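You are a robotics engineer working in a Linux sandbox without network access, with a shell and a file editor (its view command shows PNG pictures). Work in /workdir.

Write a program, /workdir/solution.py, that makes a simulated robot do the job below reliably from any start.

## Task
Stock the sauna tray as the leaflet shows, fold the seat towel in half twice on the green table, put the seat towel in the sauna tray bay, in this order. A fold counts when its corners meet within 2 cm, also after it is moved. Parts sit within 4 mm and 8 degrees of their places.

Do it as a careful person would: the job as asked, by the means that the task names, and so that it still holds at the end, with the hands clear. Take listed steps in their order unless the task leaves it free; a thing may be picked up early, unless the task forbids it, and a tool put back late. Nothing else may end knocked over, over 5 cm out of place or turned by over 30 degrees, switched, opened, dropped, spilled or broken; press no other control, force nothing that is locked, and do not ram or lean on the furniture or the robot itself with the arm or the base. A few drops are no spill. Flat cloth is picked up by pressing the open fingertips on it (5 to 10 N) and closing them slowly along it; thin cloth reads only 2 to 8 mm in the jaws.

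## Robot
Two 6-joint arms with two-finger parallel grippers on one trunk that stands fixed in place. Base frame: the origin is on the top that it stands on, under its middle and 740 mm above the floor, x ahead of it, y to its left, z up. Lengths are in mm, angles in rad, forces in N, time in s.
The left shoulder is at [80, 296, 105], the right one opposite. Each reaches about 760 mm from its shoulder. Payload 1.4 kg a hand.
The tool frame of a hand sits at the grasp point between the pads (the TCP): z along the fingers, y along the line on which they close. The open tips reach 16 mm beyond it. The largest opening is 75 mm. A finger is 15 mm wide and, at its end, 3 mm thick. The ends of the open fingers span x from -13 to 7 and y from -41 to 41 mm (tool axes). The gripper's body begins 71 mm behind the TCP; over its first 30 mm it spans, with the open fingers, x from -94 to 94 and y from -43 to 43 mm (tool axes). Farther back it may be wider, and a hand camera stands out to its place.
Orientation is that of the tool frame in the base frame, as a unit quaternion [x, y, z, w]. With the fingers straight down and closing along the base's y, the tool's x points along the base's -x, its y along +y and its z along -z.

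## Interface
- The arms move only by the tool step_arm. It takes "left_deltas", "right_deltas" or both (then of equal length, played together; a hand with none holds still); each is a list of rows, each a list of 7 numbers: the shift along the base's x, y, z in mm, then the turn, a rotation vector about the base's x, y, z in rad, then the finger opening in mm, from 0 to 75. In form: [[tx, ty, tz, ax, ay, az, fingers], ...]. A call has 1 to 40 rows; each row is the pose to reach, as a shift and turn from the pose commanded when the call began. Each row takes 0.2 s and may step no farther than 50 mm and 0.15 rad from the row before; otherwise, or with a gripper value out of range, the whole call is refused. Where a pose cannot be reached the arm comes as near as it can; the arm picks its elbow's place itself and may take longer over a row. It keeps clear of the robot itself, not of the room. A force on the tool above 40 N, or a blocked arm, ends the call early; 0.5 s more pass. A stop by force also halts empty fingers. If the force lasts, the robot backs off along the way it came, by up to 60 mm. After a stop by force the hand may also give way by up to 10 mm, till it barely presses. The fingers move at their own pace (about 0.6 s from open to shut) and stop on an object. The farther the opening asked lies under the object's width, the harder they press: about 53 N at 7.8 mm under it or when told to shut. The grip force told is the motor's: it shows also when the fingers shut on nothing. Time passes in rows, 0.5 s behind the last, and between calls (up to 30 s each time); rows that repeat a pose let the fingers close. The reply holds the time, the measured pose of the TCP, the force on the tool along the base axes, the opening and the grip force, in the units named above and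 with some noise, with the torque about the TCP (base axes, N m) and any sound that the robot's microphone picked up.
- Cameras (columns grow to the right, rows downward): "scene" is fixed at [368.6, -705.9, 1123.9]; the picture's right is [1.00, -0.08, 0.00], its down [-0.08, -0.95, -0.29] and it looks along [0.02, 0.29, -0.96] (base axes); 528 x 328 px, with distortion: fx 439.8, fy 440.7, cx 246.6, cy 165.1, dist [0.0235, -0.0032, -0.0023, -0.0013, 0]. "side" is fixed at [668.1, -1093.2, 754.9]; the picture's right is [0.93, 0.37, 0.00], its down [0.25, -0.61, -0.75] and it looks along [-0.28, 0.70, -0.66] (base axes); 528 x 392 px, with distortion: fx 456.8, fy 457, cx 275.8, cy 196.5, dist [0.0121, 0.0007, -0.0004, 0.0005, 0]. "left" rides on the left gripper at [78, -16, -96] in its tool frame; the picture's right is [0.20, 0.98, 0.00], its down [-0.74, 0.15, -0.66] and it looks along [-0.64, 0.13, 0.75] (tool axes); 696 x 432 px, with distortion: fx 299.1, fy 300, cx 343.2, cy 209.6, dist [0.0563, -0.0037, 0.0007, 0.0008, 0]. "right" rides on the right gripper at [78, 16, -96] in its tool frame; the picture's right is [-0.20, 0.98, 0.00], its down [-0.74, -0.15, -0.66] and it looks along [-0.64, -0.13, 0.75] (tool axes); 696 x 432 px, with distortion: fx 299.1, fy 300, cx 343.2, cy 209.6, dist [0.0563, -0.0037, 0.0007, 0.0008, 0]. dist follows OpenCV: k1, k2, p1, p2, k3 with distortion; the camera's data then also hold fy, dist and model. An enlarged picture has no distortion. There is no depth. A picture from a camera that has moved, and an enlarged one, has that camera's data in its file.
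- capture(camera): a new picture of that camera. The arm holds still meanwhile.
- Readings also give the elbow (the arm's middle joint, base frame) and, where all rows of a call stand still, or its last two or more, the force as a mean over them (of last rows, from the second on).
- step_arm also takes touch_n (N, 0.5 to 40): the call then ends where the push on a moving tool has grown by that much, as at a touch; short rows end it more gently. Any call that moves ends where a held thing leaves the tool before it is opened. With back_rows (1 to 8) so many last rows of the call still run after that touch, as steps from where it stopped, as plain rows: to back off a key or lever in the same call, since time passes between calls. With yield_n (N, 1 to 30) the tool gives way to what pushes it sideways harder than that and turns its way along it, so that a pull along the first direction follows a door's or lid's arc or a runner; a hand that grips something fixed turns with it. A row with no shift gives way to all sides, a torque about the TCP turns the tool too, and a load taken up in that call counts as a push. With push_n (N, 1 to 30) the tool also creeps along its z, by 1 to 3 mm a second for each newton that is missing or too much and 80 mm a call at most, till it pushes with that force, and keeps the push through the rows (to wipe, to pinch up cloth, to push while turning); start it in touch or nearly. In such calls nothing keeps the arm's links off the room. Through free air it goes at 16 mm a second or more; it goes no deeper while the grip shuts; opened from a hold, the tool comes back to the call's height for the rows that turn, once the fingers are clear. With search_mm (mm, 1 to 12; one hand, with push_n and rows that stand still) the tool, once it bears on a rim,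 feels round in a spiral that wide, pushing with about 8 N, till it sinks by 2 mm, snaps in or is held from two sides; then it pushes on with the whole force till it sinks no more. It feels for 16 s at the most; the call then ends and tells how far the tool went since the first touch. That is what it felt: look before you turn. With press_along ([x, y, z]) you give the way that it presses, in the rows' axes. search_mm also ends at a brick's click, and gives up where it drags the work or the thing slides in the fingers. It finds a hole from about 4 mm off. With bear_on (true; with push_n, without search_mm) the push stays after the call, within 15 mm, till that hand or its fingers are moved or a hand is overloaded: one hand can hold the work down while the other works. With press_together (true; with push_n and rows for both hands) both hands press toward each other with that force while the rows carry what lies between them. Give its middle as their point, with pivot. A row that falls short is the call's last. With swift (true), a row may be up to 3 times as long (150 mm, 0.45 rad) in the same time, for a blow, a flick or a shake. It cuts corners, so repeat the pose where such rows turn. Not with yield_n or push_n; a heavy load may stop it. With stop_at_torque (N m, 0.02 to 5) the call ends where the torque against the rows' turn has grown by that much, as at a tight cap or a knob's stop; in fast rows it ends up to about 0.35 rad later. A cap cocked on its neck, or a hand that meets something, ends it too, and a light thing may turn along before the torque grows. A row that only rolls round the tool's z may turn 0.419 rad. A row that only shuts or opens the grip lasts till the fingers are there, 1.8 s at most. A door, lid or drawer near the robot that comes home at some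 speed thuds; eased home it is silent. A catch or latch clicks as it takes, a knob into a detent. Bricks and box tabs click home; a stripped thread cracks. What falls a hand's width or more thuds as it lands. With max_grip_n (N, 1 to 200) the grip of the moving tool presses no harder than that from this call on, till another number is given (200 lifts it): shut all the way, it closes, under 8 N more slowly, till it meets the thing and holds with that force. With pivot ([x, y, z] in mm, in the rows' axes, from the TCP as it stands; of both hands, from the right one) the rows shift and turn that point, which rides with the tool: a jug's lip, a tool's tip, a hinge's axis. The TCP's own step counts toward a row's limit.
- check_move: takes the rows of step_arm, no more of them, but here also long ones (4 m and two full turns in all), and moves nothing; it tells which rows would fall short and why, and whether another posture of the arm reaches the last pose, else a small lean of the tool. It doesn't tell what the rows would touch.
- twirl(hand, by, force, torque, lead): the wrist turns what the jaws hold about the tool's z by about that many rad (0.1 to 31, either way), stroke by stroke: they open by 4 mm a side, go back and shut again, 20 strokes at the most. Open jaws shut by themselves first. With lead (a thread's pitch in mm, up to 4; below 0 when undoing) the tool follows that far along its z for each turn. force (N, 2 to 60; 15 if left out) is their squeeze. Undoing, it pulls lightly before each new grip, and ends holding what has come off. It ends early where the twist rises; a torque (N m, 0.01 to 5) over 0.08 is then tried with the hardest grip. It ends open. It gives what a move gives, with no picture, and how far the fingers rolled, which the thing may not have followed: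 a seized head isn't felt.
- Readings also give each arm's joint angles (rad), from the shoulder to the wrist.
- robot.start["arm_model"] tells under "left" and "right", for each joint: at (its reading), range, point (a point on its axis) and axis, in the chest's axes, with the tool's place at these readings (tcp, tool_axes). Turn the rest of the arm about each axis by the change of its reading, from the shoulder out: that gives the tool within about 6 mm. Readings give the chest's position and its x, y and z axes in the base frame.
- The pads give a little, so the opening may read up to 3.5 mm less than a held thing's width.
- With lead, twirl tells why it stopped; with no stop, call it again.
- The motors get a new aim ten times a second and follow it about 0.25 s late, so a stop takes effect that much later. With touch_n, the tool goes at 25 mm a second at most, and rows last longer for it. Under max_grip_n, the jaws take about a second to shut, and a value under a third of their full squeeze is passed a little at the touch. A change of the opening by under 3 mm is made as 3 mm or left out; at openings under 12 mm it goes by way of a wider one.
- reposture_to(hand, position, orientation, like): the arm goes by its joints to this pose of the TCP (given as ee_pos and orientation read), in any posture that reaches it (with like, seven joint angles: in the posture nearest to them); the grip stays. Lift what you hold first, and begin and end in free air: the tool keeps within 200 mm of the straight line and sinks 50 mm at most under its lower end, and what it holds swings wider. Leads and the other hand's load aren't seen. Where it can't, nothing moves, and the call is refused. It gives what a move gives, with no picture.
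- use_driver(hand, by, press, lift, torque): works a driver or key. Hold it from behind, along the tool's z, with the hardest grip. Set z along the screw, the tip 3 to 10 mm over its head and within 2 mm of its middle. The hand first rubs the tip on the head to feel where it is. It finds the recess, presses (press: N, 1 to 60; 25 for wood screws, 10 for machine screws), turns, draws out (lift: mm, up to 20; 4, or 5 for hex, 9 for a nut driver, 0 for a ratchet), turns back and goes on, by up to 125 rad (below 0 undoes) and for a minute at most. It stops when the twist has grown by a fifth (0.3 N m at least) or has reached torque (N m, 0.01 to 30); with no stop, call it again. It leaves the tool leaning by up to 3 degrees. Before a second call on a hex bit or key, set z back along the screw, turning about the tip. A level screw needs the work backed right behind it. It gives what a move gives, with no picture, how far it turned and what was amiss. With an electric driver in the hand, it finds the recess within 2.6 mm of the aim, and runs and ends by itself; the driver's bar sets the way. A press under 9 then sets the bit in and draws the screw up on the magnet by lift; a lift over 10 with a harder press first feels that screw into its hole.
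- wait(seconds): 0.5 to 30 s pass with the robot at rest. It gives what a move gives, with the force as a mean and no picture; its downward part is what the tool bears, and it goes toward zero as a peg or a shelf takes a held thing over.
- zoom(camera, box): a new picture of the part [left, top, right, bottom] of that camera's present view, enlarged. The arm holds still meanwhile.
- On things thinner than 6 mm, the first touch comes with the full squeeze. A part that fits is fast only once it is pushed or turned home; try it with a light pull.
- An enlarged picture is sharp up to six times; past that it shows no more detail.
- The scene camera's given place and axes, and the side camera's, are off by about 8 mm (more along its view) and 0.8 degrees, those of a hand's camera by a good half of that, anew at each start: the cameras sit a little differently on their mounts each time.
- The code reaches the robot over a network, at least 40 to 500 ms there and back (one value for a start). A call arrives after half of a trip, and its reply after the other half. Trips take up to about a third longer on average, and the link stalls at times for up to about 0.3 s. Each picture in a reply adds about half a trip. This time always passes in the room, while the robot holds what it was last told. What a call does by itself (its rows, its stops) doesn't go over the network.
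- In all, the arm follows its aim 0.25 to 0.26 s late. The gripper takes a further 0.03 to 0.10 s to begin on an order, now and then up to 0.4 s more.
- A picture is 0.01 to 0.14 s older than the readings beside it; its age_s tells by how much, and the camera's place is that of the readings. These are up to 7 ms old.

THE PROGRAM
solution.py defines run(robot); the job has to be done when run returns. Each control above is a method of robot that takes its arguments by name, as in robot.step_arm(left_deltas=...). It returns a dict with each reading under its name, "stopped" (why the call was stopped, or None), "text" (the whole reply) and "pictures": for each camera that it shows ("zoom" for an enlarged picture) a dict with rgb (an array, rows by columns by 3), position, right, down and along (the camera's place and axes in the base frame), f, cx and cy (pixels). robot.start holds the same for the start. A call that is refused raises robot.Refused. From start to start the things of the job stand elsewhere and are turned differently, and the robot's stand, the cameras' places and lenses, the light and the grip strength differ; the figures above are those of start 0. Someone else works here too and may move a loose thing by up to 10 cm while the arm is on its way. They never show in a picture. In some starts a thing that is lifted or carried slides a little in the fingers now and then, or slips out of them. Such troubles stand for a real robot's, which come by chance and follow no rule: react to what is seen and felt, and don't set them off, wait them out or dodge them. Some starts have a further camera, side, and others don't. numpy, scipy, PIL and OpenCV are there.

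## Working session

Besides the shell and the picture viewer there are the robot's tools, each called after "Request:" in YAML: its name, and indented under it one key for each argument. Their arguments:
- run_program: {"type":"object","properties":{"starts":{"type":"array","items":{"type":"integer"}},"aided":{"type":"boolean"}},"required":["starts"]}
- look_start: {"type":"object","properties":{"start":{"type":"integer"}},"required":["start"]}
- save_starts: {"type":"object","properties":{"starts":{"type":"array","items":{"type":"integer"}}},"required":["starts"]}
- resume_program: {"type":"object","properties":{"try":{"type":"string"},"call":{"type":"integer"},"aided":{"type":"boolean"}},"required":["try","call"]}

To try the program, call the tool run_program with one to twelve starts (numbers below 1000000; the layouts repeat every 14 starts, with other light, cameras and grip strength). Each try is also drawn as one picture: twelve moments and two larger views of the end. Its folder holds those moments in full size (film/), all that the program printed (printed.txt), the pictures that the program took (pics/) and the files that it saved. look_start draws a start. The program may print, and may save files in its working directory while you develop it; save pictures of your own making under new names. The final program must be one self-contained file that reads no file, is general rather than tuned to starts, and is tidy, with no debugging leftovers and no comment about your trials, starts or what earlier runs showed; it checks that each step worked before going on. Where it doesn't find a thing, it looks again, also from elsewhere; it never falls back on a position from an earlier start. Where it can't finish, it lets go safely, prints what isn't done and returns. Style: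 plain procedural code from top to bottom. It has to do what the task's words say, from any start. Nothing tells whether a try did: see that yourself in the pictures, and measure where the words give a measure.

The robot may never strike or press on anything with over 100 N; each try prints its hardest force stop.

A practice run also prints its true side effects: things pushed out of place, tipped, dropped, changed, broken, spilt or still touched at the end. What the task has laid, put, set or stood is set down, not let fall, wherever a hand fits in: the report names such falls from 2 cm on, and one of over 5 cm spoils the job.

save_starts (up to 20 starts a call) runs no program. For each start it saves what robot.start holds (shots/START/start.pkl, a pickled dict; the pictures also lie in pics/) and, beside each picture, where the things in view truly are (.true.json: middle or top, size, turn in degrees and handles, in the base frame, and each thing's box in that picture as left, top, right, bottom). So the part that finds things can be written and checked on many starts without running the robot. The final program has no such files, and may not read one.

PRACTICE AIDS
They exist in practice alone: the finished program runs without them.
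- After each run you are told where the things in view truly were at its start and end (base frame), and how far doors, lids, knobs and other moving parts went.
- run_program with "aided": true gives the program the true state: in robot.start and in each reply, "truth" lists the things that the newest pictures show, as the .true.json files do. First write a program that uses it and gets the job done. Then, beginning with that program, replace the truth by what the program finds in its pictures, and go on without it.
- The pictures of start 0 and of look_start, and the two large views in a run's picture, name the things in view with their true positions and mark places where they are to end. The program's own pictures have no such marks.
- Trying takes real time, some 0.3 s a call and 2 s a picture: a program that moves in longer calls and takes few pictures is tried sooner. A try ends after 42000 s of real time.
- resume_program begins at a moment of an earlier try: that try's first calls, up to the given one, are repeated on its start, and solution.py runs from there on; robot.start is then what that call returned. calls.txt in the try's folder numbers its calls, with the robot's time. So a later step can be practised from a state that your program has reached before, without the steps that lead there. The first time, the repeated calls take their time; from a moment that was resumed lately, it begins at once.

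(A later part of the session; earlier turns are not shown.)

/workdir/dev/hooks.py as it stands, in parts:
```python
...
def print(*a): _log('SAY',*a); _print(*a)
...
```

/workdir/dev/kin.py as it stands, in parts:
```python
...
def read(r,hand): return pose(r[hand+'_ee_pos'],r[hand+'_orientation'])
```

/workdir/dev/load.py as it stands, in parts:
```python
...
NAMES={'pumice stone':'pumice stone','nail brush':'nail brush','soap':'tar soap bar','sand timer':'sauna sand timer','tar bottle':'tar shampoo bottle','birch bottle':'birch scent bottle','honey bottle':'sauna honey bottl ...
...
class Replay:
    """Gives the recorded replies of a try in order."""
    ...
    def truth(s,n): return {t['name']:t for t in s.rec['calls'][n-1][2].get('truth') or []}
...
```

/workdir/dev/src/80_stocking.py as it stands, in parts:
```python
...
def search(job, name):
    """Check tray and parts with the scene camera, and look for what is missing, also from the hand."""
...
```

```bash
cd /workdir; cat dev/src/70_grasps.py dev/src/20_things.py
```

```text
# ---------------------------------------------------------------- choosing grasps

PICK_PLAY, RELEASE_PLAY = 16, 12


def grasps_of(name):
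    """The ways to take a part: tool poses in its frame, the widths between the pads, and how much each is worth."""
    part = PARTS[name]
    top = part.size[2] - (32 if part.round else 8)
    sides = np.arange(1 if part.round else 4 // len(part.turns)) * np.pi / 2
    side, tilt, height, offset = grid(sides, np.radians(np.arange(-180, 180, 6)), np.arange(top, 10, -8), [-1, 0, 1]).T
    across = abs(np.sin(side)) > 0.5
    width, face = np.where(across, *part.size[:2]), np.where(across, *part.size[1::-1])
    wide = (face > 38) & (not part.round)
    tools = turn(2, side) @ shift(offset * np.where(wide, face / 2 - 11, 20.5 - face / 2), 0, height) @ turn(1, -tilt) @ DOWN
    body = moved(tools, np.vstack(hand_spheres("right", 0)[4:]))
    fits = (distance(body, [part_solid(name, np.eye(4))]) > 10) & ((offset == 0) | wide | (offset * np.sin(tilt) < -0.6))
    worth = -2.0 * across - 1.5 * abs(offset) - 0.06 * abs(height - 0.6 * part.size[2])
    return SimpleNamespace(tool=tools[fits], width=width[fits], worth=worth[fits])


def some(grasps, chosen):
    return SimpleNamespace(**{key: values[chosen] for key, values in vars(grasps).items()})


def backed_off(tool, length):
    return tool @ shift(0, 0, -np.asarray(length))


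def raised(tool, height):
    """The right tool's pose so much higher; close to the arm's foot, also further from that."""
    outward = (tool[..., :3, 3] - arm_foot("right")) * [1, 1, 0]
    way = unit(outward) * np.clip(1.5 - norm(outward, axis=-1, keepdims=True) / 100, 0, 0.5) + [0, 0, 1]
    return shift(*np.moveaxis(height * way, -1, 0)) @ tool


def rate_grasps(job, name, grasps, poses, play_room, solids):
    """For each pose of the part and each grasp, the best tool pose and a score for the room that it has.

    The hand has to come along its fingers, open by play_room, and rise or sink with the part.
    """
    tools = poses[:, None, None] @ turn(2, PARTS[name].turns)[:, None] @ grasps.tool
    q = joints_for(job, "right", tools)
    scores = np.full(tools.shape[:3], -np.inf)
    at = np.nonzero((joint_room(q) > 0.06) & (q[..., 1] > -0.8) & (abs(q[..., 4] - np.pi / 2) < 1.25) & (tools[..., 2, 2] < 0.15))
    room = np.full(len(at[0]), 16.0)
    for back, up in ((0, 0), (0, 38), (55, 0), (28, 0), (0, 19)):
        for width in set(grasps.width):
            i = np.nonzero((room > 0) & (grasps.width[at[2]] == width))[0]
            if len(i):
                way = joints_for(job, "right", raised(backed_off(tools[at][i], back), up))
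                room[i] = np.minimum(room[i], clearance(job, "right", way, min(width + play_room * (up == 0), 75), solids))
    strain = 3 * abs(q[at][:, 4] - np.pi / 2) + 0.7 * abs(q[at][:, 5])
    strain += 4 * (joint_room(joints_for(job, "right", raised(tools[at], 65))) < 0)
    scores[at] = np.where(room > 3, room - strain, -np.inf)
    best = scores.argmax(1)[:, None]
    return np.take_along_axis(tools, best[..., None, None], 1)[:, 0], np.take_along_axis(scores, best, 1)[:, 0]


def rate_picks(job, name, grasps, *ignored):
    tools, scores = rate_grasps(job, name, grasps, job.poses[name][None], PICK_PLAY, solids_but(job, name, *ignored))
    lever = norm((tools[0, :, :3, 3] - middle_of(PARTS[name], job.poses[name]))[:, :2], axis=1)
    q = joints_for(job, "right", tools[0])
    failed = sum(abs(q - barred).max(1) < 0.2 for barred in job.barred)
    return tools[0], scores[0] - 0.05 * lever - 6 * failed


def rate_insertions(job, name, grasps, *ignored):
    """Like rate_grasps, for the pocket; the hand camera has to see the part's foot."""
    tools, scores = rate_grasps(job, name, grasps, pocket_pose(job, name)[None], RELEASE_PLAY, solids_but(job, name, *ignored))
    foot = inv(grasps.tool @ mount(job, "right"))[:, :3, 3]
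    slope = foot[:, 1] / np.maximum(foot[:, 2], 1)
    tilt = np.arccos(np.clip(-grasps.tool[:, 2, 2], -1, 1))
    return tools[0], np.where((slope > -0.55) & (slope < -0.1), scores[0] - 2 * tilt, -np.inf)


def both(a, b):
    """The score of two things that both have to go well."""
    return 0.8 * np.minimum(a, b) + 0.2 * np.maximum(a, b)


def best_few(scores, count):
    return np.argsort(-scores)[:min(count, np.isfinite(scores).sum())]


def flattened(job, name, pose):
    """The nearest pose in which the part rests squarely on what is under it."""
    part = PARTS[name]
    axis = abs(pose[2, :3]).argmax()
    up = np.eye(3)[axis] * np.sign(pose[2, axis]) if axis == 2 or not part.round else unit(pose[2, :3] * [1, 1, 0])
    rest = to_pose(np.r_[0, 0, 0, Rotation.align_vectors([0, 0, 1], pose[:3, :3] @ up)[0].as_rotvec()]) @ pose
    middle = middle_of(part, pose)
    rest[:3, 3] += [*middle[:2], ground(job, middle) + part.size[axis] / 2] - middle_of(part, rest)
    return rest


def free_spots(job, name, stance, shunned):
    """Some poses on the open table or in the bay, well away from the shunned solids, where the part can be set down."""
    part = PARTS[name]
    places = places_round(arm_foot("right"), 570, 15)
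    places[:, 2] = ground(job, places)
    within = abs(norm(places[:, :2] - arm_foot("right")[:2], axis=1) - 355) < 215
    places = places[within & (on_table(job, places) > 70) & (places[:, 2] <= TRAY_FLOOR) & (places[:, 0] > 50)]
    stance = shift(*-middle_of(part, stance) * [1, 1, 0] - [0, 0, apply(stance, part.pieces[0])[:, 2].min()]) @ stance
    poses = shift(*job.rng.choice(places, 2500).T) @ turn(2, job.rng.uniform(0, 2 * np.pi, 2500)) @ stance
    skin = moved(poses, np.c_[part.skin[::9, :3], np.zeros(len(part.skin[::9]))])
    return poses[(distance(skin, solids_but(job, name)) > 25) & (distance(skin, shunned) > 110)][:400]


def rate_relays(job, name, grasps, takers, onward, spots):
    """For each of the takers, where best to set the part down for a grasp that has a good onward score."""
    tools, scores = np.zeros_like(grasps.tool), np.full(len(onward), -np.inf)
    seconds, solids = best_few(onward, 12), solids_but(job, name)
    if len(seconds) and len(takers) and len(spots):
        again = both(rate_grasps(job, name, some(grasps, seconds), spots, PICK_PLAY, solids)[1], onward[seconds]).max(1)
        kept = np.argsort(-again)[:6000 // len(takers)]
        sets, set_scores = rate_grasps(job, name, some(grasps, takers), spots[kept], PICK_PLAY, solids)
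        total = both(set_scores + grasps.worth[takers], again[kept, None]) - 1 - 4 * (spots[kept, :1, 3] < 60)
        tools[takers], scores[takers] = sets[total.argmax(0), np.arange(len(takers))], total.max(0)
    return tools, scores


def plan_move(job, name, shunned=(), held=None):
    """The grasp and tool poses that take a part to its pocket, or else to a spot where it can be taken better.

    With solids to shun, the part is only to be moved out of their way. With held, the grasp is already made.
    """
    grasps = grasps_of(name)
    if held is None:
        pose = job.poses[name]
        picks, pick_scores = rate_picks(job, name, grasps)
    else:
        pose = tool_now(job, "right") @ held
        grasps.tool[0], grasps.width[0], grasps.worth[0] = inv(held), round(gap(job, "right")) + 2, 0
        picks, pick_scores = pose @ grasps.tool, np.where(np.arange(len(grasps.tool)), -np.inf, 10)
    places, direct = rate_insertions(job, name, grasps)
    direct, takers = direct + grasps.worth, best_few(pick_scores + grasps.worth, 40)
    options = [] if shunned else [(places, direct, True)]
    for stage in range(4):
        if options and max(both(pick_scores, scores).max() for _, scores, _ in options) > min(6, direct.max() - 2) - 2 * stage:
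            break
        upright = free_spots(job, name, np.eye(4), shunned)
        if stage % 2 == 0 or pose[2, 2] > 0.9:
            options.append((*rate_relays(job, name, grasps, takers, direct, upright), False))
        else:
            lying = flattened(job, name, pose)
            tools = shift(0, 0, -ground(job, lying[:3, 3])) @ lying @ turn(2, PARTS[name].turns)[:, None] @ grasps.tool
            from_above = np.nonzero(((tools[..., 2, 2] < -0.6) & (tools[..., 2, 3] > 15)).any(0) & (grasps.tool[:, 2, 2] < 0.1))[0]
            standing = rate_relays(job, name, grasps, job.rng.permutation(from_above)[:80], direct, upright)[1]
            options.append((*rate_relays(job, name, grasps, takers, standing, free_spots(job, name, lying, shunned)), False))
    places, scores, pocket = max(options, key=lambda option: both(pick_scores, option[1]).max())
    i = both(pick_scores, scores).argmax()
    return SimpleNamespace(name=name, score=both(pick_scores, scores)[i], grasp=grasps.tool[i], width=grasps.width[i],
                           pick=picks[i], rest=places[i] @ inv(grasps.tool[i]), pocket=pocket)


def plan_step(job, name):
    """The next move towards stocking a part: its own, or that of a neighbour that leaves the arm no room."""
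    grasps = grasps_of(name)
    loose = [other for other in job.poses if other != name and other not in job.stocked]
    for rate, least in ((rate_insertions, 0), (rate_picks, 2)):
        now = rate(job, name, grasps)[1].max()
        enough = min(rate(job, name, grasps, *loose)[1].max() - 1, 7) if now < least else now
        if enough > now + 2:
            in_the_way = set(loose)
            for other in loose:
                if rate(job, name, grasps, *in_the_way - {other})[1].max() > enough:
                    in_the_way.remove(other)
            for other in sorted(in_the_way):
                aside = plan_move(job, other, [part_solid(each, job.poses[each]) for each in (name, other)])
                if aside.score > now:
                    return aside
    plan = plan_move(job, name)
    if not np.isfinite(plan.score):
        raise Trouble(f"the hand has no way to take the {name}")
    return plan


# ---------------------------------------------------------------- the things

# Colours relative to the table's green: log(red / green), log(blue / green), log(brightness).
COLOURS = {
    "table": (0.0, 0.0, 0.0),
    "brown glass": (0.5, -0.14, -0.5),
    "black": (0.27, 0.17, -0.65),
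    "white": (0.14, 0.23, 0.6),
    "label": (0.17, 0.13, 0.45),
    "blue": (-0.29, 0.67, 0.1),
    "green": (-0.31, -0.33, -0.2),
    "yellow": (0.32, -0.84, 0.17),
    "orange": (0.5, -0.74, -0.16),
    "brown cap": (0.59, -0.23, -0.25),
    "soap": (0.32, 0.09, -0.72),
    "wood": (0.26, -0.04, 0.48),
    "bristle": (0.2, 0.03, 0.22),
    "pink": (0.82, 0.42, 0.33),
    "stone": (0.16, 0.19, 0.14),
    "insert": (0.35, 0.1, -0.38),
    "tray": (0.49, -0.16, 0.05),
    "paper": (0.15, 0.22, 0.7),
    "wall": (0.82, 0.09, -0.3),
}
ROUGH = {"stone": True, "bristle": True, "wood": False}
PALE = ("white", "label", "wood", "bristle", "stone", "paper")
GREY = np.array([0.15, 0.22], np.float32)
COLOUR_INDEX = {name: i for i, name in enumerate(COLOURS)}


def rounded_box(size, radius):
    """Vertices of an upright box with rounded edges."""
    size = np.array(size, float)
    directions = unit(grid([0, 0.5, 1], [0, 0.5, 1], [0, 0.5, 1])[1:])
    corner = size / 2 - radius + radius * directions
    return np.vstack([corner * sign for sign in grid([-1, 1], [-1, 1], [-1, 1])]) + [0, 0, size[2] / 2]


def rings(profile, count=48):
    """Vertices of a solid of revolution, from its (radius, height) pairs."""
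    angle = np.arange(count) * 2 * np.pi / count
    return np.vstack([np.c_[r * np.cos(angle), r * np.sin(angle), np.full(count, z)] for r, z in profile])


def box_skin(size, paint, step):
    """Rows of point, normal, area and colour that cover an upright box."""
    rows = []
    for axis in range(3):
        counts = [1 if i == axis else max(2, round(size[i] / step)) for i in range(3)]
        face = grid(*[(np.arange(n) + 0.5) / n - 0.5 for n in counts]) * size + [0, 0, size[2] / 2]
        area = np.prod(size) / size[axis] / len(face)
        for normal in (np.eye(3)[axis], -np.eye(3)[axis]):
            rows += [[*p, *normal, area, COLOUR_INDEX[paint(*p)]] for p in face + normal * size[axis] / 2]
    return np.array(rows)


def box_thing(size, radius, paint, step, **more):
    return SimpleNamespace(size=np.array(size, float), round=False, pieces=[rounded_box(size, radius)], edges=None,
                           skin=box_skin(size, paint, step), **more)


def box_part(size, radius, paint, pocket, turns):
    """A box-shaped part; turns are the headings in its pocket that look the same."""
    return box_thing(size, radius, paint, 7, pocket=pocket, turns=np.array(turns))


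def bottle_part(width, height, body, cap, pocket):
    r, neck, shoulder, label = width / 2, height - 16.0, height - 28.0, (height - 72.0, height - 42.0)
    bands = [(0, 0, r, 0, body), (r, 0, r, label[0], body), (r, label[0], r, label[1], "label"),
             (r, label[1], r, shoulder, body), (r, shoulder, 10, neck, body),
             (10, neck, 10, height, cap), (10, height, 0, height, cap)]
    rows = []
    for r0, z0, r1, z1, colour in bands:
        length = np.hypot(r1 - r0, z1 - z0)
        count = int(np.ceil(length / 10))
        for share, angle in grid((np.arange(count) + 0.5) / count, np.arange(10) * np.pi / 5):
            radius, out = r0 + share * (r1 - r0), np.array([np.cos(angle), np.sin(angle)])
            rows.append([*radius * out, z0 + share * (z1 - z0), *out * (z1 - z0) / length, (r0 - r1) / length,
                         radius * np.pi / 5 * length / count, COLOUR_INDEX[colour]])
    pieces = [rings([(r - 1, 0), (r, 1), (r, shoulder), (10, neck)]), rings([(10, neck), (10, height)])]
    return SimpleNamespace(size=np.array([width, width, height], float), round=True, pieces=pieces, edges=None,
                           skin=np.array(rows), pocket=pocket, turns=np.arange(24) * np.pi / 12)


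def timer_paint(x, y, z):
    if y > -8.9 or abs(x) > 5 or not 42 < z < 123:
        return "wood"
    return "pink" if z < 77 else "white"


# The parts in the order of the leaflet's steps, each with its pocket in the tray's frame.
PARTS = {
    "pumice stone": box_part((42, 20, 75), 5, lambda x, y, z: "stone", (-95.6, -87), (0, np.pi)),
    "nail brush": box_part((34, 24, 85), 2, lambda x, y, z: "wood" if y > 0 else "bristle", (-32.3, -87), (0,)),
    "soap": box_part((50, 24, 70), 4, lambda x, y, z: "soap", (92.3, -87), (0, np.pi)),
    "sand timer": box_part((30, 18, 130), 2, timer_paint, (26, -87), (0,)),
    "tar bottle": bottle_part(38, 113, "brown glass", "black", (98.5, -147)),
    "birch bottle": bottle_part(29, 98, "green", "yellow", (33, -147)),
    "honey bottle": bottle_part(41, 80, "orange", "brown cap", (-30.3, -147)),
    "lotion bottle": bottle_part(34, 103, "white", "blue", (-96.5, -147)),
}
PARTS["nail brush"].pieces = [rounded_box((34, 12, 85), 3) + [0, 6, 0], rounded_box((29.5, 12, 81), 1) + [0, -6, 2]]

# The tray's frame: origin under its middle, y from the pockets towards the bay.
TRAY_SIZE, TRAY_FLOOR, BAY_SIZE, BAY_MIDDLE = (270.0, 360.0, 30.0), 5.0, (256.0, 235.0), (0.0, 55.5)


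def edge_line(start, end, step):
    """Rows of point and direction along a straight edge."""
    start, end = np.array(start, float), np.array(end, float)
    count = max(2, int(norm(end - start) / step))
    share = (np.arange(count)[:, None] + 0.5) / count
    return np.c_[start + share * (end - start), np.tile(unit(end - start), (count, 1))]


def edge_rectangle(x, y, z, width, depth, step):
    corners = np.array([[-1, -1, 0], [1, -1, 0], [1, 1, 0], [-1, 1, 0]]) * [width / 2, depth / 2, 0] + [x, y, z]
    return np.vstack([edge_line(corners[i - 1], corners[i], step) for i in range(4)])


def tray_edges():
    """The tray's rim and the mouths of its pockets, which are 2 mm wider than their parts."""
    width, depth, top = TRAY_SIZE
    rows = [edge_rectangle(0, 0, top, width, depth, 8), edge_rectangle(*BAY_MIDDLE, top, *BAY_SIZE, 8)]
    for part in PARTS.values():
        if part.round:
            mouth = rings([(part.size[0] / 2 + 1, 0)], 28)
            rows.append(np.c_[mouth + [*part.pocket, top], np.cross([0, 0, 1], unit(mouth))])
        else:
            rows.append(edge_rectangle(*part.pocket, top, *part.size[:2] + 2, 4))
    return np.vstack(rows)


TRAY = box_thing(TRAY_SIZE, 0, lambda x, y, z: "insert" if y < -62 else "tray", 25)
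TRAY.edges = tray_edges()
LEAFLET, LEAFLET_LEAN = box_thing((420, 2, 297), 0, lambda x, y, z: "paper", 35), -0.47

# The outline of the open fingers as their hand's camera sees it, in the tool frame: for each, two lines from root to tip.
FINGER_LINES = np.array([[(-35.5, 37.7, -24), (-18, 37.7, 2.2), (-5.8, 37.7, 16)], [(9.4, 56, -46), (7.4, 44.3, -13), (6.4, 39.9, 16)]])
FINGERS = SimpleNamespace(edges=np.vstack([edge_line(*line[i:i + 2] * [1, side, 1], 3) for line, i, side in product(FINGER_LINES, (0, 1), (-1, 1))]))
```

```bash
cd /workdir && cat > dev/t99.py <<'EOF'
import re,glob,sys
import numpy as np
for f in sorted(sum((glob.glob('/workdir/runs/%s_start*/log.txt'%r) for r in sys.argv[1:]),[])):
    out=[];cur=None
    for l in open(f):
        if ' PLAN ' in l:
            m=re.search(r'PLAN (\w+).* (pocket|relay) \S+ (t\S+) (h\S+)',l); cur=[m.group(1)[:3]+('' if m.group(2)=='pocket' else '~'),0.,[]]; out.append(cur)
        elif ' held ' in l and cur:
            m=re.search(r'moved (\S+) (\S+) (\S+) .*err (\S+) (\S+) (\S+)',l)
            if m:
                v=[float(x) for x in m.groups()]; cur[1]+=np.hypot(v[0],v[2]); true=cur[1]+v[5]
                cur[2].append('%.0f/%.0f'%(true,cur[1]) if true>5 or cur[1]>5 else '.')
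        elif 'slipped in the fingers' in l and cur: cur[2].append('DROP')
        elif 'does not go' in l and cur: cur[2].append('NOGO')
        elif 'no longer' in l and cur and 'towel' not in l: cur[2].append('moved')
    print(f.split('/')[3][:3],f.split('/')[3][9:],len(out),' '.join('%s(%s)'%(c[0],','.join(c[2])) for c in out if any(x!='.' for x in c[2])))
EOF
python dev/t99.py 061 062 063 064 065 066 070
```

```text
061 112 11 
061 113 11 san~(.,6/4)
061 116 11 san~(.,DROP) san~(.,10/12) tar(.,7/4)
061 117 1 
061 118 14 san~(.,8/4)
061 119 9 pum(13/0,12/0) san~(.,7/4)
061 120 0 
061 121 9 
061 122 10 san~(.,6/4)
061 123 10 
063 112 0 
063 113 0 
063 116 0 
063 119 0 
063 120 0 
063 122 0 
063 123 0 
063 124 0 
064 0 0 
064 2 0 
064 3 0 
065 112 11 
065 116 13 san(.,DROP)
065 117 1 
065 118 12 
065 120 0 
065 121 11 
065 122 10 
065 123 9 
066 132 13 san~(.,-2/8)
066 133 10 
066 134 17 nai(.,DROP) nai(10/0,9/4) soa~(.,DROP)
066 135 11 san~(.,1/8)
066 136 12 soa(DROP) soa(.,.,NOGO,18/16) san~(5/0,.)
066 137 13 san(11/0,14/0) tar(.,6/0) bir(.,DROP) lot~(.,DROP)
066 138 13 
066 139 12 san~(moved) tar(.,6/0)
066 140 12 
066 141 13 hon(moved)
066 142 10 
066 143 10 soa(.,8/20,NOGO,24/24) tar(29/28,31/28,NOGO,49/48)
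070 144 8 nai(17/4,15/8,NOGO,9/8) san~(.,60/52) tar(27/28,DROP)
070 145 6 san~(.,10/0) san(moved)
070 146 12 
070 147 10 san~(.,6/0) hon(moved)
070 148 13 
070 149 11 
070 150 21 nai(27/4,28/4,NOGO,4/8) soa(32/36,DROP) soa(24/28,24/28,NOGO,22/28) soa(11/32,14/36,NOGO,40/36) soa(moved) san(17/0,15/0)
070 151 9 
070 152 14 pum~(moved)
070 153 11 pum(18/0,17/4) nai(.,13/4)
070 154 13 soa~(16/16,DROP) soa~(moved) soa~(DROP) soa~(.,DROP) soa~(.,6/8) soa(.,DROP)
070 155 3 pum(.,8/4) nai(.,DROP)
```

```bash
cd /workdir && cat dev/ov.py dev/mont.py; python - <<'EOF'
exec(open('/workdir/dev/load.py').read())
R=Replay('070_start150')
for n,name in ((80,'nail brush'),(85,'nail brush'),(88,'nail brush'),(175,'soap'),(208,'soap'),(264,'soap')):
    t=R.truth(n).get(NAMES[name]); print(n,t)
print(R.rec['calls'][83][2]['text'])
print(R.rec['calls'][175][2]['text'])
EOF
python dev/ov.py 070_start150 3 520 85 88 139 175 208 264
```

```text
# ov.py run cols width n n n ...
exec(open('/workdir/dev/load.py').read())
R=Replay(sys.argv[1]);ns=list(map(int,sys.argv[4:]))
mont([R.overlay(n) for n in ns],int(sys.argv[2]),int(sys.argv[3]),'/workdir/tmp/m.png',ns)
import sys,cv2,numpy as np
def mont(ims,cols,w,out,labels=None):
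    r=[]
    h=int(w*ims[0].shape[0]/ims[0].shape[1])
    for i,im in enumerate(ims):
        s=min(w/im.shape[1],h/im.shape[0])
        x=cv2.resize(im,None,fx=s,fy=s,interpolation=cv2.INTER_CUBIC if s>1 else cv2.INTER_AREA)
        c=np.zeros((h,w,3),np.uint8); x=x[:h,:w]
        if x.ndim==2: x=cv2.cvtColor(x,cv2.COLOR_GRAY2BGR)
        c[:x.shape[0],:x.shape[1]]=x
        if labels: cv2.putText(c,str(labels[i]),(4,16),0,.5,(0,255,255),1)
        r.append(c)
    while len(r)%cols: r.append(r[0]*0)
    cv2.imwrite(out,np.vstack([np.hstack(r[i:i+cols]) for i in range(0,len(r),cols)]))
if __name__=='__main__':
    import os
    fs=sys.argv[4:]
    mont([cv2.imread(f) for f in fs],int(sys.argv[2]),int(sys.argv[3]),sys.argv[1],[os.path.basename(f)[:-4] for f in fs])
80 {'name': 'nail brush', 'centre': [391.0, -353.0, 43.0], 'size': [34.0, 24.0, 85.0], 'yaw': 93.0, 'tilt': 0, 'foot_top_z': [0.0, 85.0]}
85 {'name': 'nail brush', 'centre': [392.0, -352.0, 52.0], 'size': [34.0, 24.0, 85.0], 'yaw': 92.0, 'tilt': 7, 'foot_top_z': [8.0, 96.0]}
88 {'name': 'nail brush', 'centre': [424.0, -545.0, 107.0], 'size': [34.0, 24.0, 85.0], 'yaw': -45.0, 'tilt': 15, 'foot_top_z': [61.0, 153.0]}
175 {'name': 'tar soap bar', 'centre': [223.0, -416.0, 39.0], 'size': [50.0, 24.0, 70.0], 'yaw': 31.0, 'tilt': 6, 'foot_top_z': [1.0, 76.0]}
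208 {'name': 'tar soap bar', 'centre': [213.0, -414.0, 47.0], 'size': [50.0, 24.0, 70.0], 'yaw': 35.0, 'tilt': 0, 'foot_top_z': [12.0, 82.0]}
264 {'name': 'tar soap bar', 'centre': [231.0, 55.0, 61.0], 'size': [50.0, 24.0, 70.0], 'yaw': -44.0, 'tilt': 90, 'foot_top_z': [36.0, 87.0]}
t: 119.9
left_ee_pos: [300.2, 242.9, 131.2]
left_orientation: [0.003, 1.0, 0.0, 0.001]
left_force: [-0.6, -0.6, 0.4]
left_torque: [0.05, 0.02, 0.0]
left_finger_gap: 75.1
left_grasp_force: 0.1
left_joint angles: [0.199, 0.066, 0.0, 1.731, 1.342, 1.571, 0.195]
left_elbow: [97.3, 293.0, 368.2]
right_ee_pos: [390.0, -353.0, 103.2]
right_orientation: [-0.692, 0.713, 0.094, 0.058]
right_force: [0.1, -0.4, -0.9]
right_torque: [0.01, 0.0, 0.0]
right_finger_gap: 24.1
right_grasp_force: 0.4
right_joint angles: [-0.133, 0.291, 0.0, 1.555, 1.372, 1.363, -1.682]
right_elbow: [155.2, -312.9, 358.1]
right joints allow a turn about the tool's z of: [3.84, -0.349]
chest position: [-0.1, 0.1, 105.0]
chest axes: [[1.0, 0.0, 0.0], [0.0, 1.0, 0.0], [0.0, 0.0, 1.0]]
t: 295.9
left_ee_pos: [300.2, 242.9, 131.2]
left_orientation: [0.003, 1.0, 0.0, 0.001]
left_force: [0.4, 0.3, -0.3]
left_torque: [0.02, -0.01, -0.04]
left_finger_gap: 75.1
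left_grasp_force: 0.1
left_joint angles: [0.199, 0.066, 0.0, 1.731, 1.342, 1.571, 0.195]
left_elbow: [97.3, 293.0, 368.2]
right_ee_pos: [227.0, -400.3, 99.1]
right_orientation: [-0.213, 0.941, 0.09, 0.248]
right_force: [-0.3, -0.6, 0.0]
right_torque: [0.0, 0.02, 0.01]
right_finger_gap: 0.0
right_grasp_force: 39.3
right_joint angles: [-0.787, -0.375, 0.0, 2.236, 1.157, 1.049, -1.199]
right_elbow: [6.0, -246.1, 350.9]
right joints allow a turn about the tool's z of: [3.665, -0.698]
chest position: [-0.1, 0.1, 105.0]
chest axes: [[1.0, 0.0, 0.0], [0.0, 1.0, 0.0], [0.0, 0.0, 1.0]]
stopped in row 1 (right hand): the held thing left the tool; the commanded pose is now the measured one
```

View /workdir/tmp/m.png

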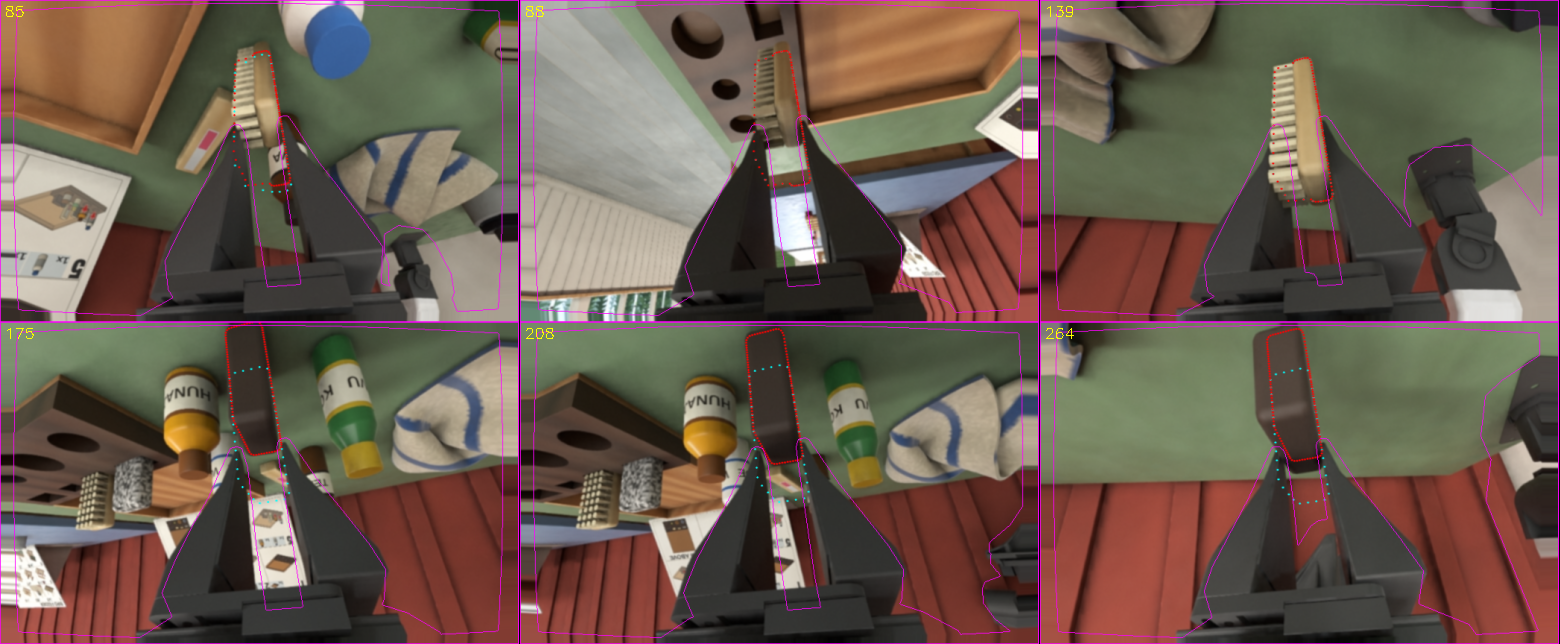

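```bash
cd /workdir && grep -E "PLAN|held|SAY|locate.*timer" runs/070_start145/log.txt | sed -n '/PLAN sand/,$p' | cut -c1-150 | head -24; python - <<'EOF'
exec(open('/workdir/dev/load.py').read())
R=Replay('070_start145')
last=None
for n in range(110,200):
    t=R.truth(n).get(NAMES['sand timer'])
    if t and t!=last: print(n,t['centre'],t['yaw'],t['tilt'],t['foot_top_z']); last=t
EOF
sed -n '/^13[0-9] .*SET_DOWN/,/^152 /p' runs/070_start145/log.txt | grep -v locate | cut -c1-170
```

```text
120 t160 PLAN sand timer relay 4 t90 h66 w30
122 t165   locate 122 right sand timer col 0.90 share 0.93 moved -3.4 0.6 -1.2 | -0.0 0.0 0.0 err 3.1 -1.1 -2.7
128 t171   held 128 sand timer moved 0.0 0.0 0.0 | 0.0 0.0 -0.0 err 3.2 -0.4 -2.2
130 t177   held 130 sand timer moved 0.0 0.0 0.0 | 0.0 0.0 -0.0 err 2.1 7.5 3.2
135 t186   locate 135 right sand timer col 0.89 share 0.94 moved -1.2 0.0 2.4 | 0.0 0.0 0.0 err 2.2 10.0 0.0
135 t186 PLAN sand timer relay 9 t60 h66 w30
137 t189   locate 137 right sand timer col 0.91 share 0.71 moved 1.3 -1.2 -6.2 | -0.0 0.3 0.1 err 0.1 3.9 1.1
142 t195   held 142 sand timer moved -0.0 0.0 -0.0 | 0.0 -0.0 0.0 err 1.4 5.0 2.0
144 t200   held 144 sand timer moved -0.0 0.0 -0.0 | 0.0 -0.0 0.0 err 5.8 8.6 9.5
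149 t211   locate 149 right sand timer col 0.83 share 0.54 moved 1.1 10.1 1.8 | 0.1 0.5 -2.8 err 7.9 17.1 1.8
149 t211 PLAN sand timer pocket 14 t24 h74 w18
152 t220   locate 152 right sand timer col 0.16 share 0.09 moved -1.7 8.5 -0.7 | -0.0 0.0 -1.8 err 86.4 2.7 51.1
152 t220 SAY Trying again: the sand timer is no longer where it was.
175 t230   locate 175 scene sand timer col 0.81 share 0.45 moved -0.1 -3.7 0.2 | -2.6 -0.0 -0.1 err 10.7 1.3 -0.1
175 t230   locate 175 scene sand timer col 0.68 share 0.45 moved -0.2 -2.3 -0.0 | -2.6 0.0 0.1 err 10.7 1.4 -0.2
175 t230   locate 175 scene sand timer col 0.68 share 0.45 moved 0.1 3.7 0.2 | 2.6 0.0 -0.1 err 10.7 1.3 -0.1
175 t230   locate 175 scene sand timer col 0.59 share 0.27 moved -2.9 -0.0 -1.2 | -0.0 1.4 0.0 err 9.5 5.1 -6.0
176 t230   locate 176 scene sand timer col 0.45 share 0.07 moved 0.1 0.4 -0.0 | 0.0 0.0 0.4 err 54.8 -22.3 50.0
176 t230   locate 176 scene sand timer col 0.45 share 0.11 moved 0.2 -1.6 0.0 | -0.0 -0.0 0.9 err 54.1 -20.7 50.0
176 t230   locate 176 scene sand timer col 0.45 share 0.10 moved -0.0 -0.1 0.0 | 0.0 -0.0 1.1 err 55.1 -26.0 50.0
176 t230   locate 176 scene sand timer col 0.45 share 0.11 moved 0.3 -0.8 0.0 | -0.0 -0.0 0.6 err 54.3 -29.7 50.0
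177 t230   locate 177 scene sand timer col 0.43 share 0.14 moved 2.3 -0.7 0.1 | -0.0 -0.0 3.9 err 259.7 -123.8 50.1
177 t230   locate 177 scene sand timer col 0.39 share 0.08 moved -0.7 3.0 0.0 | 0.0 0.0 4.2 err 265.9 -122.9 50.0
177 t230   locate 177 scene sand timer col 0.45 share 0.18 moved -1.5 -0.2 -0.0 | 0.0 0.0 0.7 err 255.9 -127.2 50.0
110 [450.0, -310.0, 9.0] -46.0 90 [0.0, 18.0]
126 [450.0, -310.0, 9.0] -47.0 90 [0.0, 19.0]
127 [450.0, -310.0, 44.0] -47.0 90 [34.0, 53.0]
129 [103.0, -80.0, 66.0] -33.0 90 [57.0, 76.0]
130 [103.0, -81.0, 66.0] -33.0 90 [57.0, 76.0]
131 [103.0, -83.0, 9.0] -32.0 90 [0.0, 19.0]
132 [103.0, -83.0, 9.0] -32.0 90 [0.0, 18.0]
140 [102.0, -85.0, 9.0] -32.0 90 [0.0, 18.0]
141 [103.0, -81.0, 43.0] -32.0 89 [34.0, 53.0]
143 [159.0, 34.0, 113.0] -17.0 3 [48.0, 179.0]
145 [160.0, 44.0, 66.0] -17.0 3 [0.0, 132.0]
146 [162.0, 44.0, 65.0] -17.0 1 [0.0, 130.0]
147 [162.0, 45.0, 65.0] -17.0 0 [0.0, 130.0]
150 [153.0, 48.0, 67.0] -17.0 8 [0.0, 133.0]
151 [86.0, 68.0, 24.0] -17.0 82 [0.0, 47.0]
152 [85.0, 68.0, 15.0] -17.0 90 [0.0, 30.0]
153 [87.0, 68.0, 15.0] 163.0 90 [0.0, 30.0]
```

```bash
cd /workdir && sed -n '/^238 t369 SAY/,/^427 /p' runs/070_start144/log.txt | grep -E "locate.*tar bottle" | awk '{ if ($NF<25 && $NF>-25 && $(NF-1)<25 && $(NF-1)>-25 && $(NF-2)<25 && $(NF-2)>-25 && $(NF-3)=="err") print }' | cut -c1-150 | head -24; echo; sed -n '/^107 t141 SAY/,/^303 /p' runs/070_start155/log.txt | grep -E "locate.*nail brush" | awk '{ if ($NF<15 && $NF>-15 && $(NF-1)<15 && $(NF-1)>-15 && $(NF-2)<15 && $(NF-2)>-15 && $(NF-3)=="err") print }' | cut -c1-150 | head -24
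```

```text
327 t412   locate 327 right tar bottle col 0.35 share 0.13 moved -1.8 0.0 -0.1 | -0.0 2.5 -0.0 err -8.4 -6.4 -1.0
339 t418   locate 339 right tar bottle col 0.40 share 0.12 moved -3.6 -0.1 1.4 | 0.0 4.7 0.0 err 19.5 -16.5 -1.1

155 t168   locate 155 right nail brush col 0.44 share 0.37 moved 3.7 0.3 -3.1 | 0.1 -4.4 -0.0 err 7.8 -3.4 -1.2
155 t168   locate 155 right nail brush col 0.44 share 0.37 moved 2.8 -0.1 0.0 | -0.0 -4.3 0.0 err 7.1 -3.4 -0.9
155 t168   locate 155 right nail brush col 0.39 share 0.54 moved 0.5 0.5 2.6 | 7.1 0.0 0.0 err 7.6 1.0 3.5
155 t168   locate 155 right nail brush col 0.39 share 0.25 moved -0.1 1.1 -0.5 | 0.1 0.0 0.0 err 7.5 -4.0 4.1
156 t168   locate 156 right nail brush col 0.46 share 0.40 moved 3.0 -0.1 0.4 | -0.0 -4.3 -0.0 err 6.8 -3.2 -0.9
156 t168   locate 156 right nail brush col 0.46 share 0.41 moved 3.4 -0.1 -0.2 | 0.0 -4.3 0.0 err 6.7 -3.2 -0.9
156 t168   locate 156 right nail brush col 0.39 share 0.23 moved -0.1 6.0 0.1 | 5.5 0.0 0.0 err 11.6 -4.8 4.1
156 t168   locate 156 right nail brush col 0.41 share 0.21 moved -0.0 -5.2 0.9 | -4.4 0.0 0.0 err 7.2 -4.9 4.0
179 t184   locate 179 right nail brush col 0.48 share 0.38 moved 1.0 -0.0 0.1 | 0.0 -0.9 -0.0 err 7.1 0.7 -0.9
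179 t184   locate 179 right nail brush col 0.47 share 0.35 moved 1.0 -0.2 -0.0 | -0.0 -4.6 -0.0 err 7.2 -1.4 -0.8
179 t184   locate 179 right nail brush col 0.44 share 0.51 moved -0.2 -9.4 0.2 | -7.0 0.0 -0.0 err -6.2 1.0 3.8
179 t184   locate 179 right nail brush col 0.44 share 0.50 moved 0.2 1.0 0.4 | 7.0 0.0 0.0 err -6.1 1.0 3.8
180 t184   locate 180 right nail brush col 0.47 share 0.39 moved 0.5 -0.0 0.1 | 0.0 -0.5 -0.0 err 7.1 0.9 -1.0
180 t184   locate 180 right nail brush col 0.46 share 0.41 moved 4.6 -0.1 -0.4 | -0.0 -4.4 -0.0 err 7.5 -1.7 -0.9
180 t184   locate 180 right nail brush col 0.47 share 0.42 moved -9.8 0.0 0.9 | -0.1 11.9 0.0 err 7.3 0.0 -1.1
180 t184   locate 180 right nail brush col 0.44 share 0.54 moved -0.2 -9.5 -0.2 | -7.2 -0.0 -0.0 err -6.5 0.9 3.8
283 t243   locate 283 right nail brush col 0.43 share 0.36 moved 0.0 -0.0 -0.2 | 0.0 0.4 -0.0 err 10.8 0.6 -1.0
283 t243   locate 283 right nail brush col 0.44 share 0.29 moved -0.3 0.3 2.9 | -0.1 1.2 0.0 err 12.1 -2.4 -1.3
283 t243   locate 283 right nail brush col 0.38 share 0.19 moved 0.4 -0.1 -0.5 | -0.0 0.3 0.0 err -4.5 1.7 -0.9
283 t243   locate 283 right nail brush col 0.37 share 0.22 moved 2.5 -0.0 0.1 | 0.0 -2.0 -0.0 err -4.9 0.0 -0.9
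284 t243   locate 284 right nail brush col 0.43 share 0.21 moved 0.0 -0.1 -0.4 | -0.0 -0.4 0.0 err -4.6 0.7 -0.9
284 t243   locate 284 right nail brush col 0.43 share 0.22 moved 0.8 -0.0 0.4 | 0.0 -0.6 -0.0 err -4.6 0.7 -1.0
284 t243   locate 284 right nail brush col 0.45 share 0.47 moved 0.1 1.5 0.5 | 6.7 0.0 -0.0 err -10.1 0.3 3.9
284 t243   locate 284 right nail brush col 0.45 share 0.47 moved -0.1 -8.5 -0.2 | -6.7 0.0 -0.0 err -10.3 0.3 3.9
```

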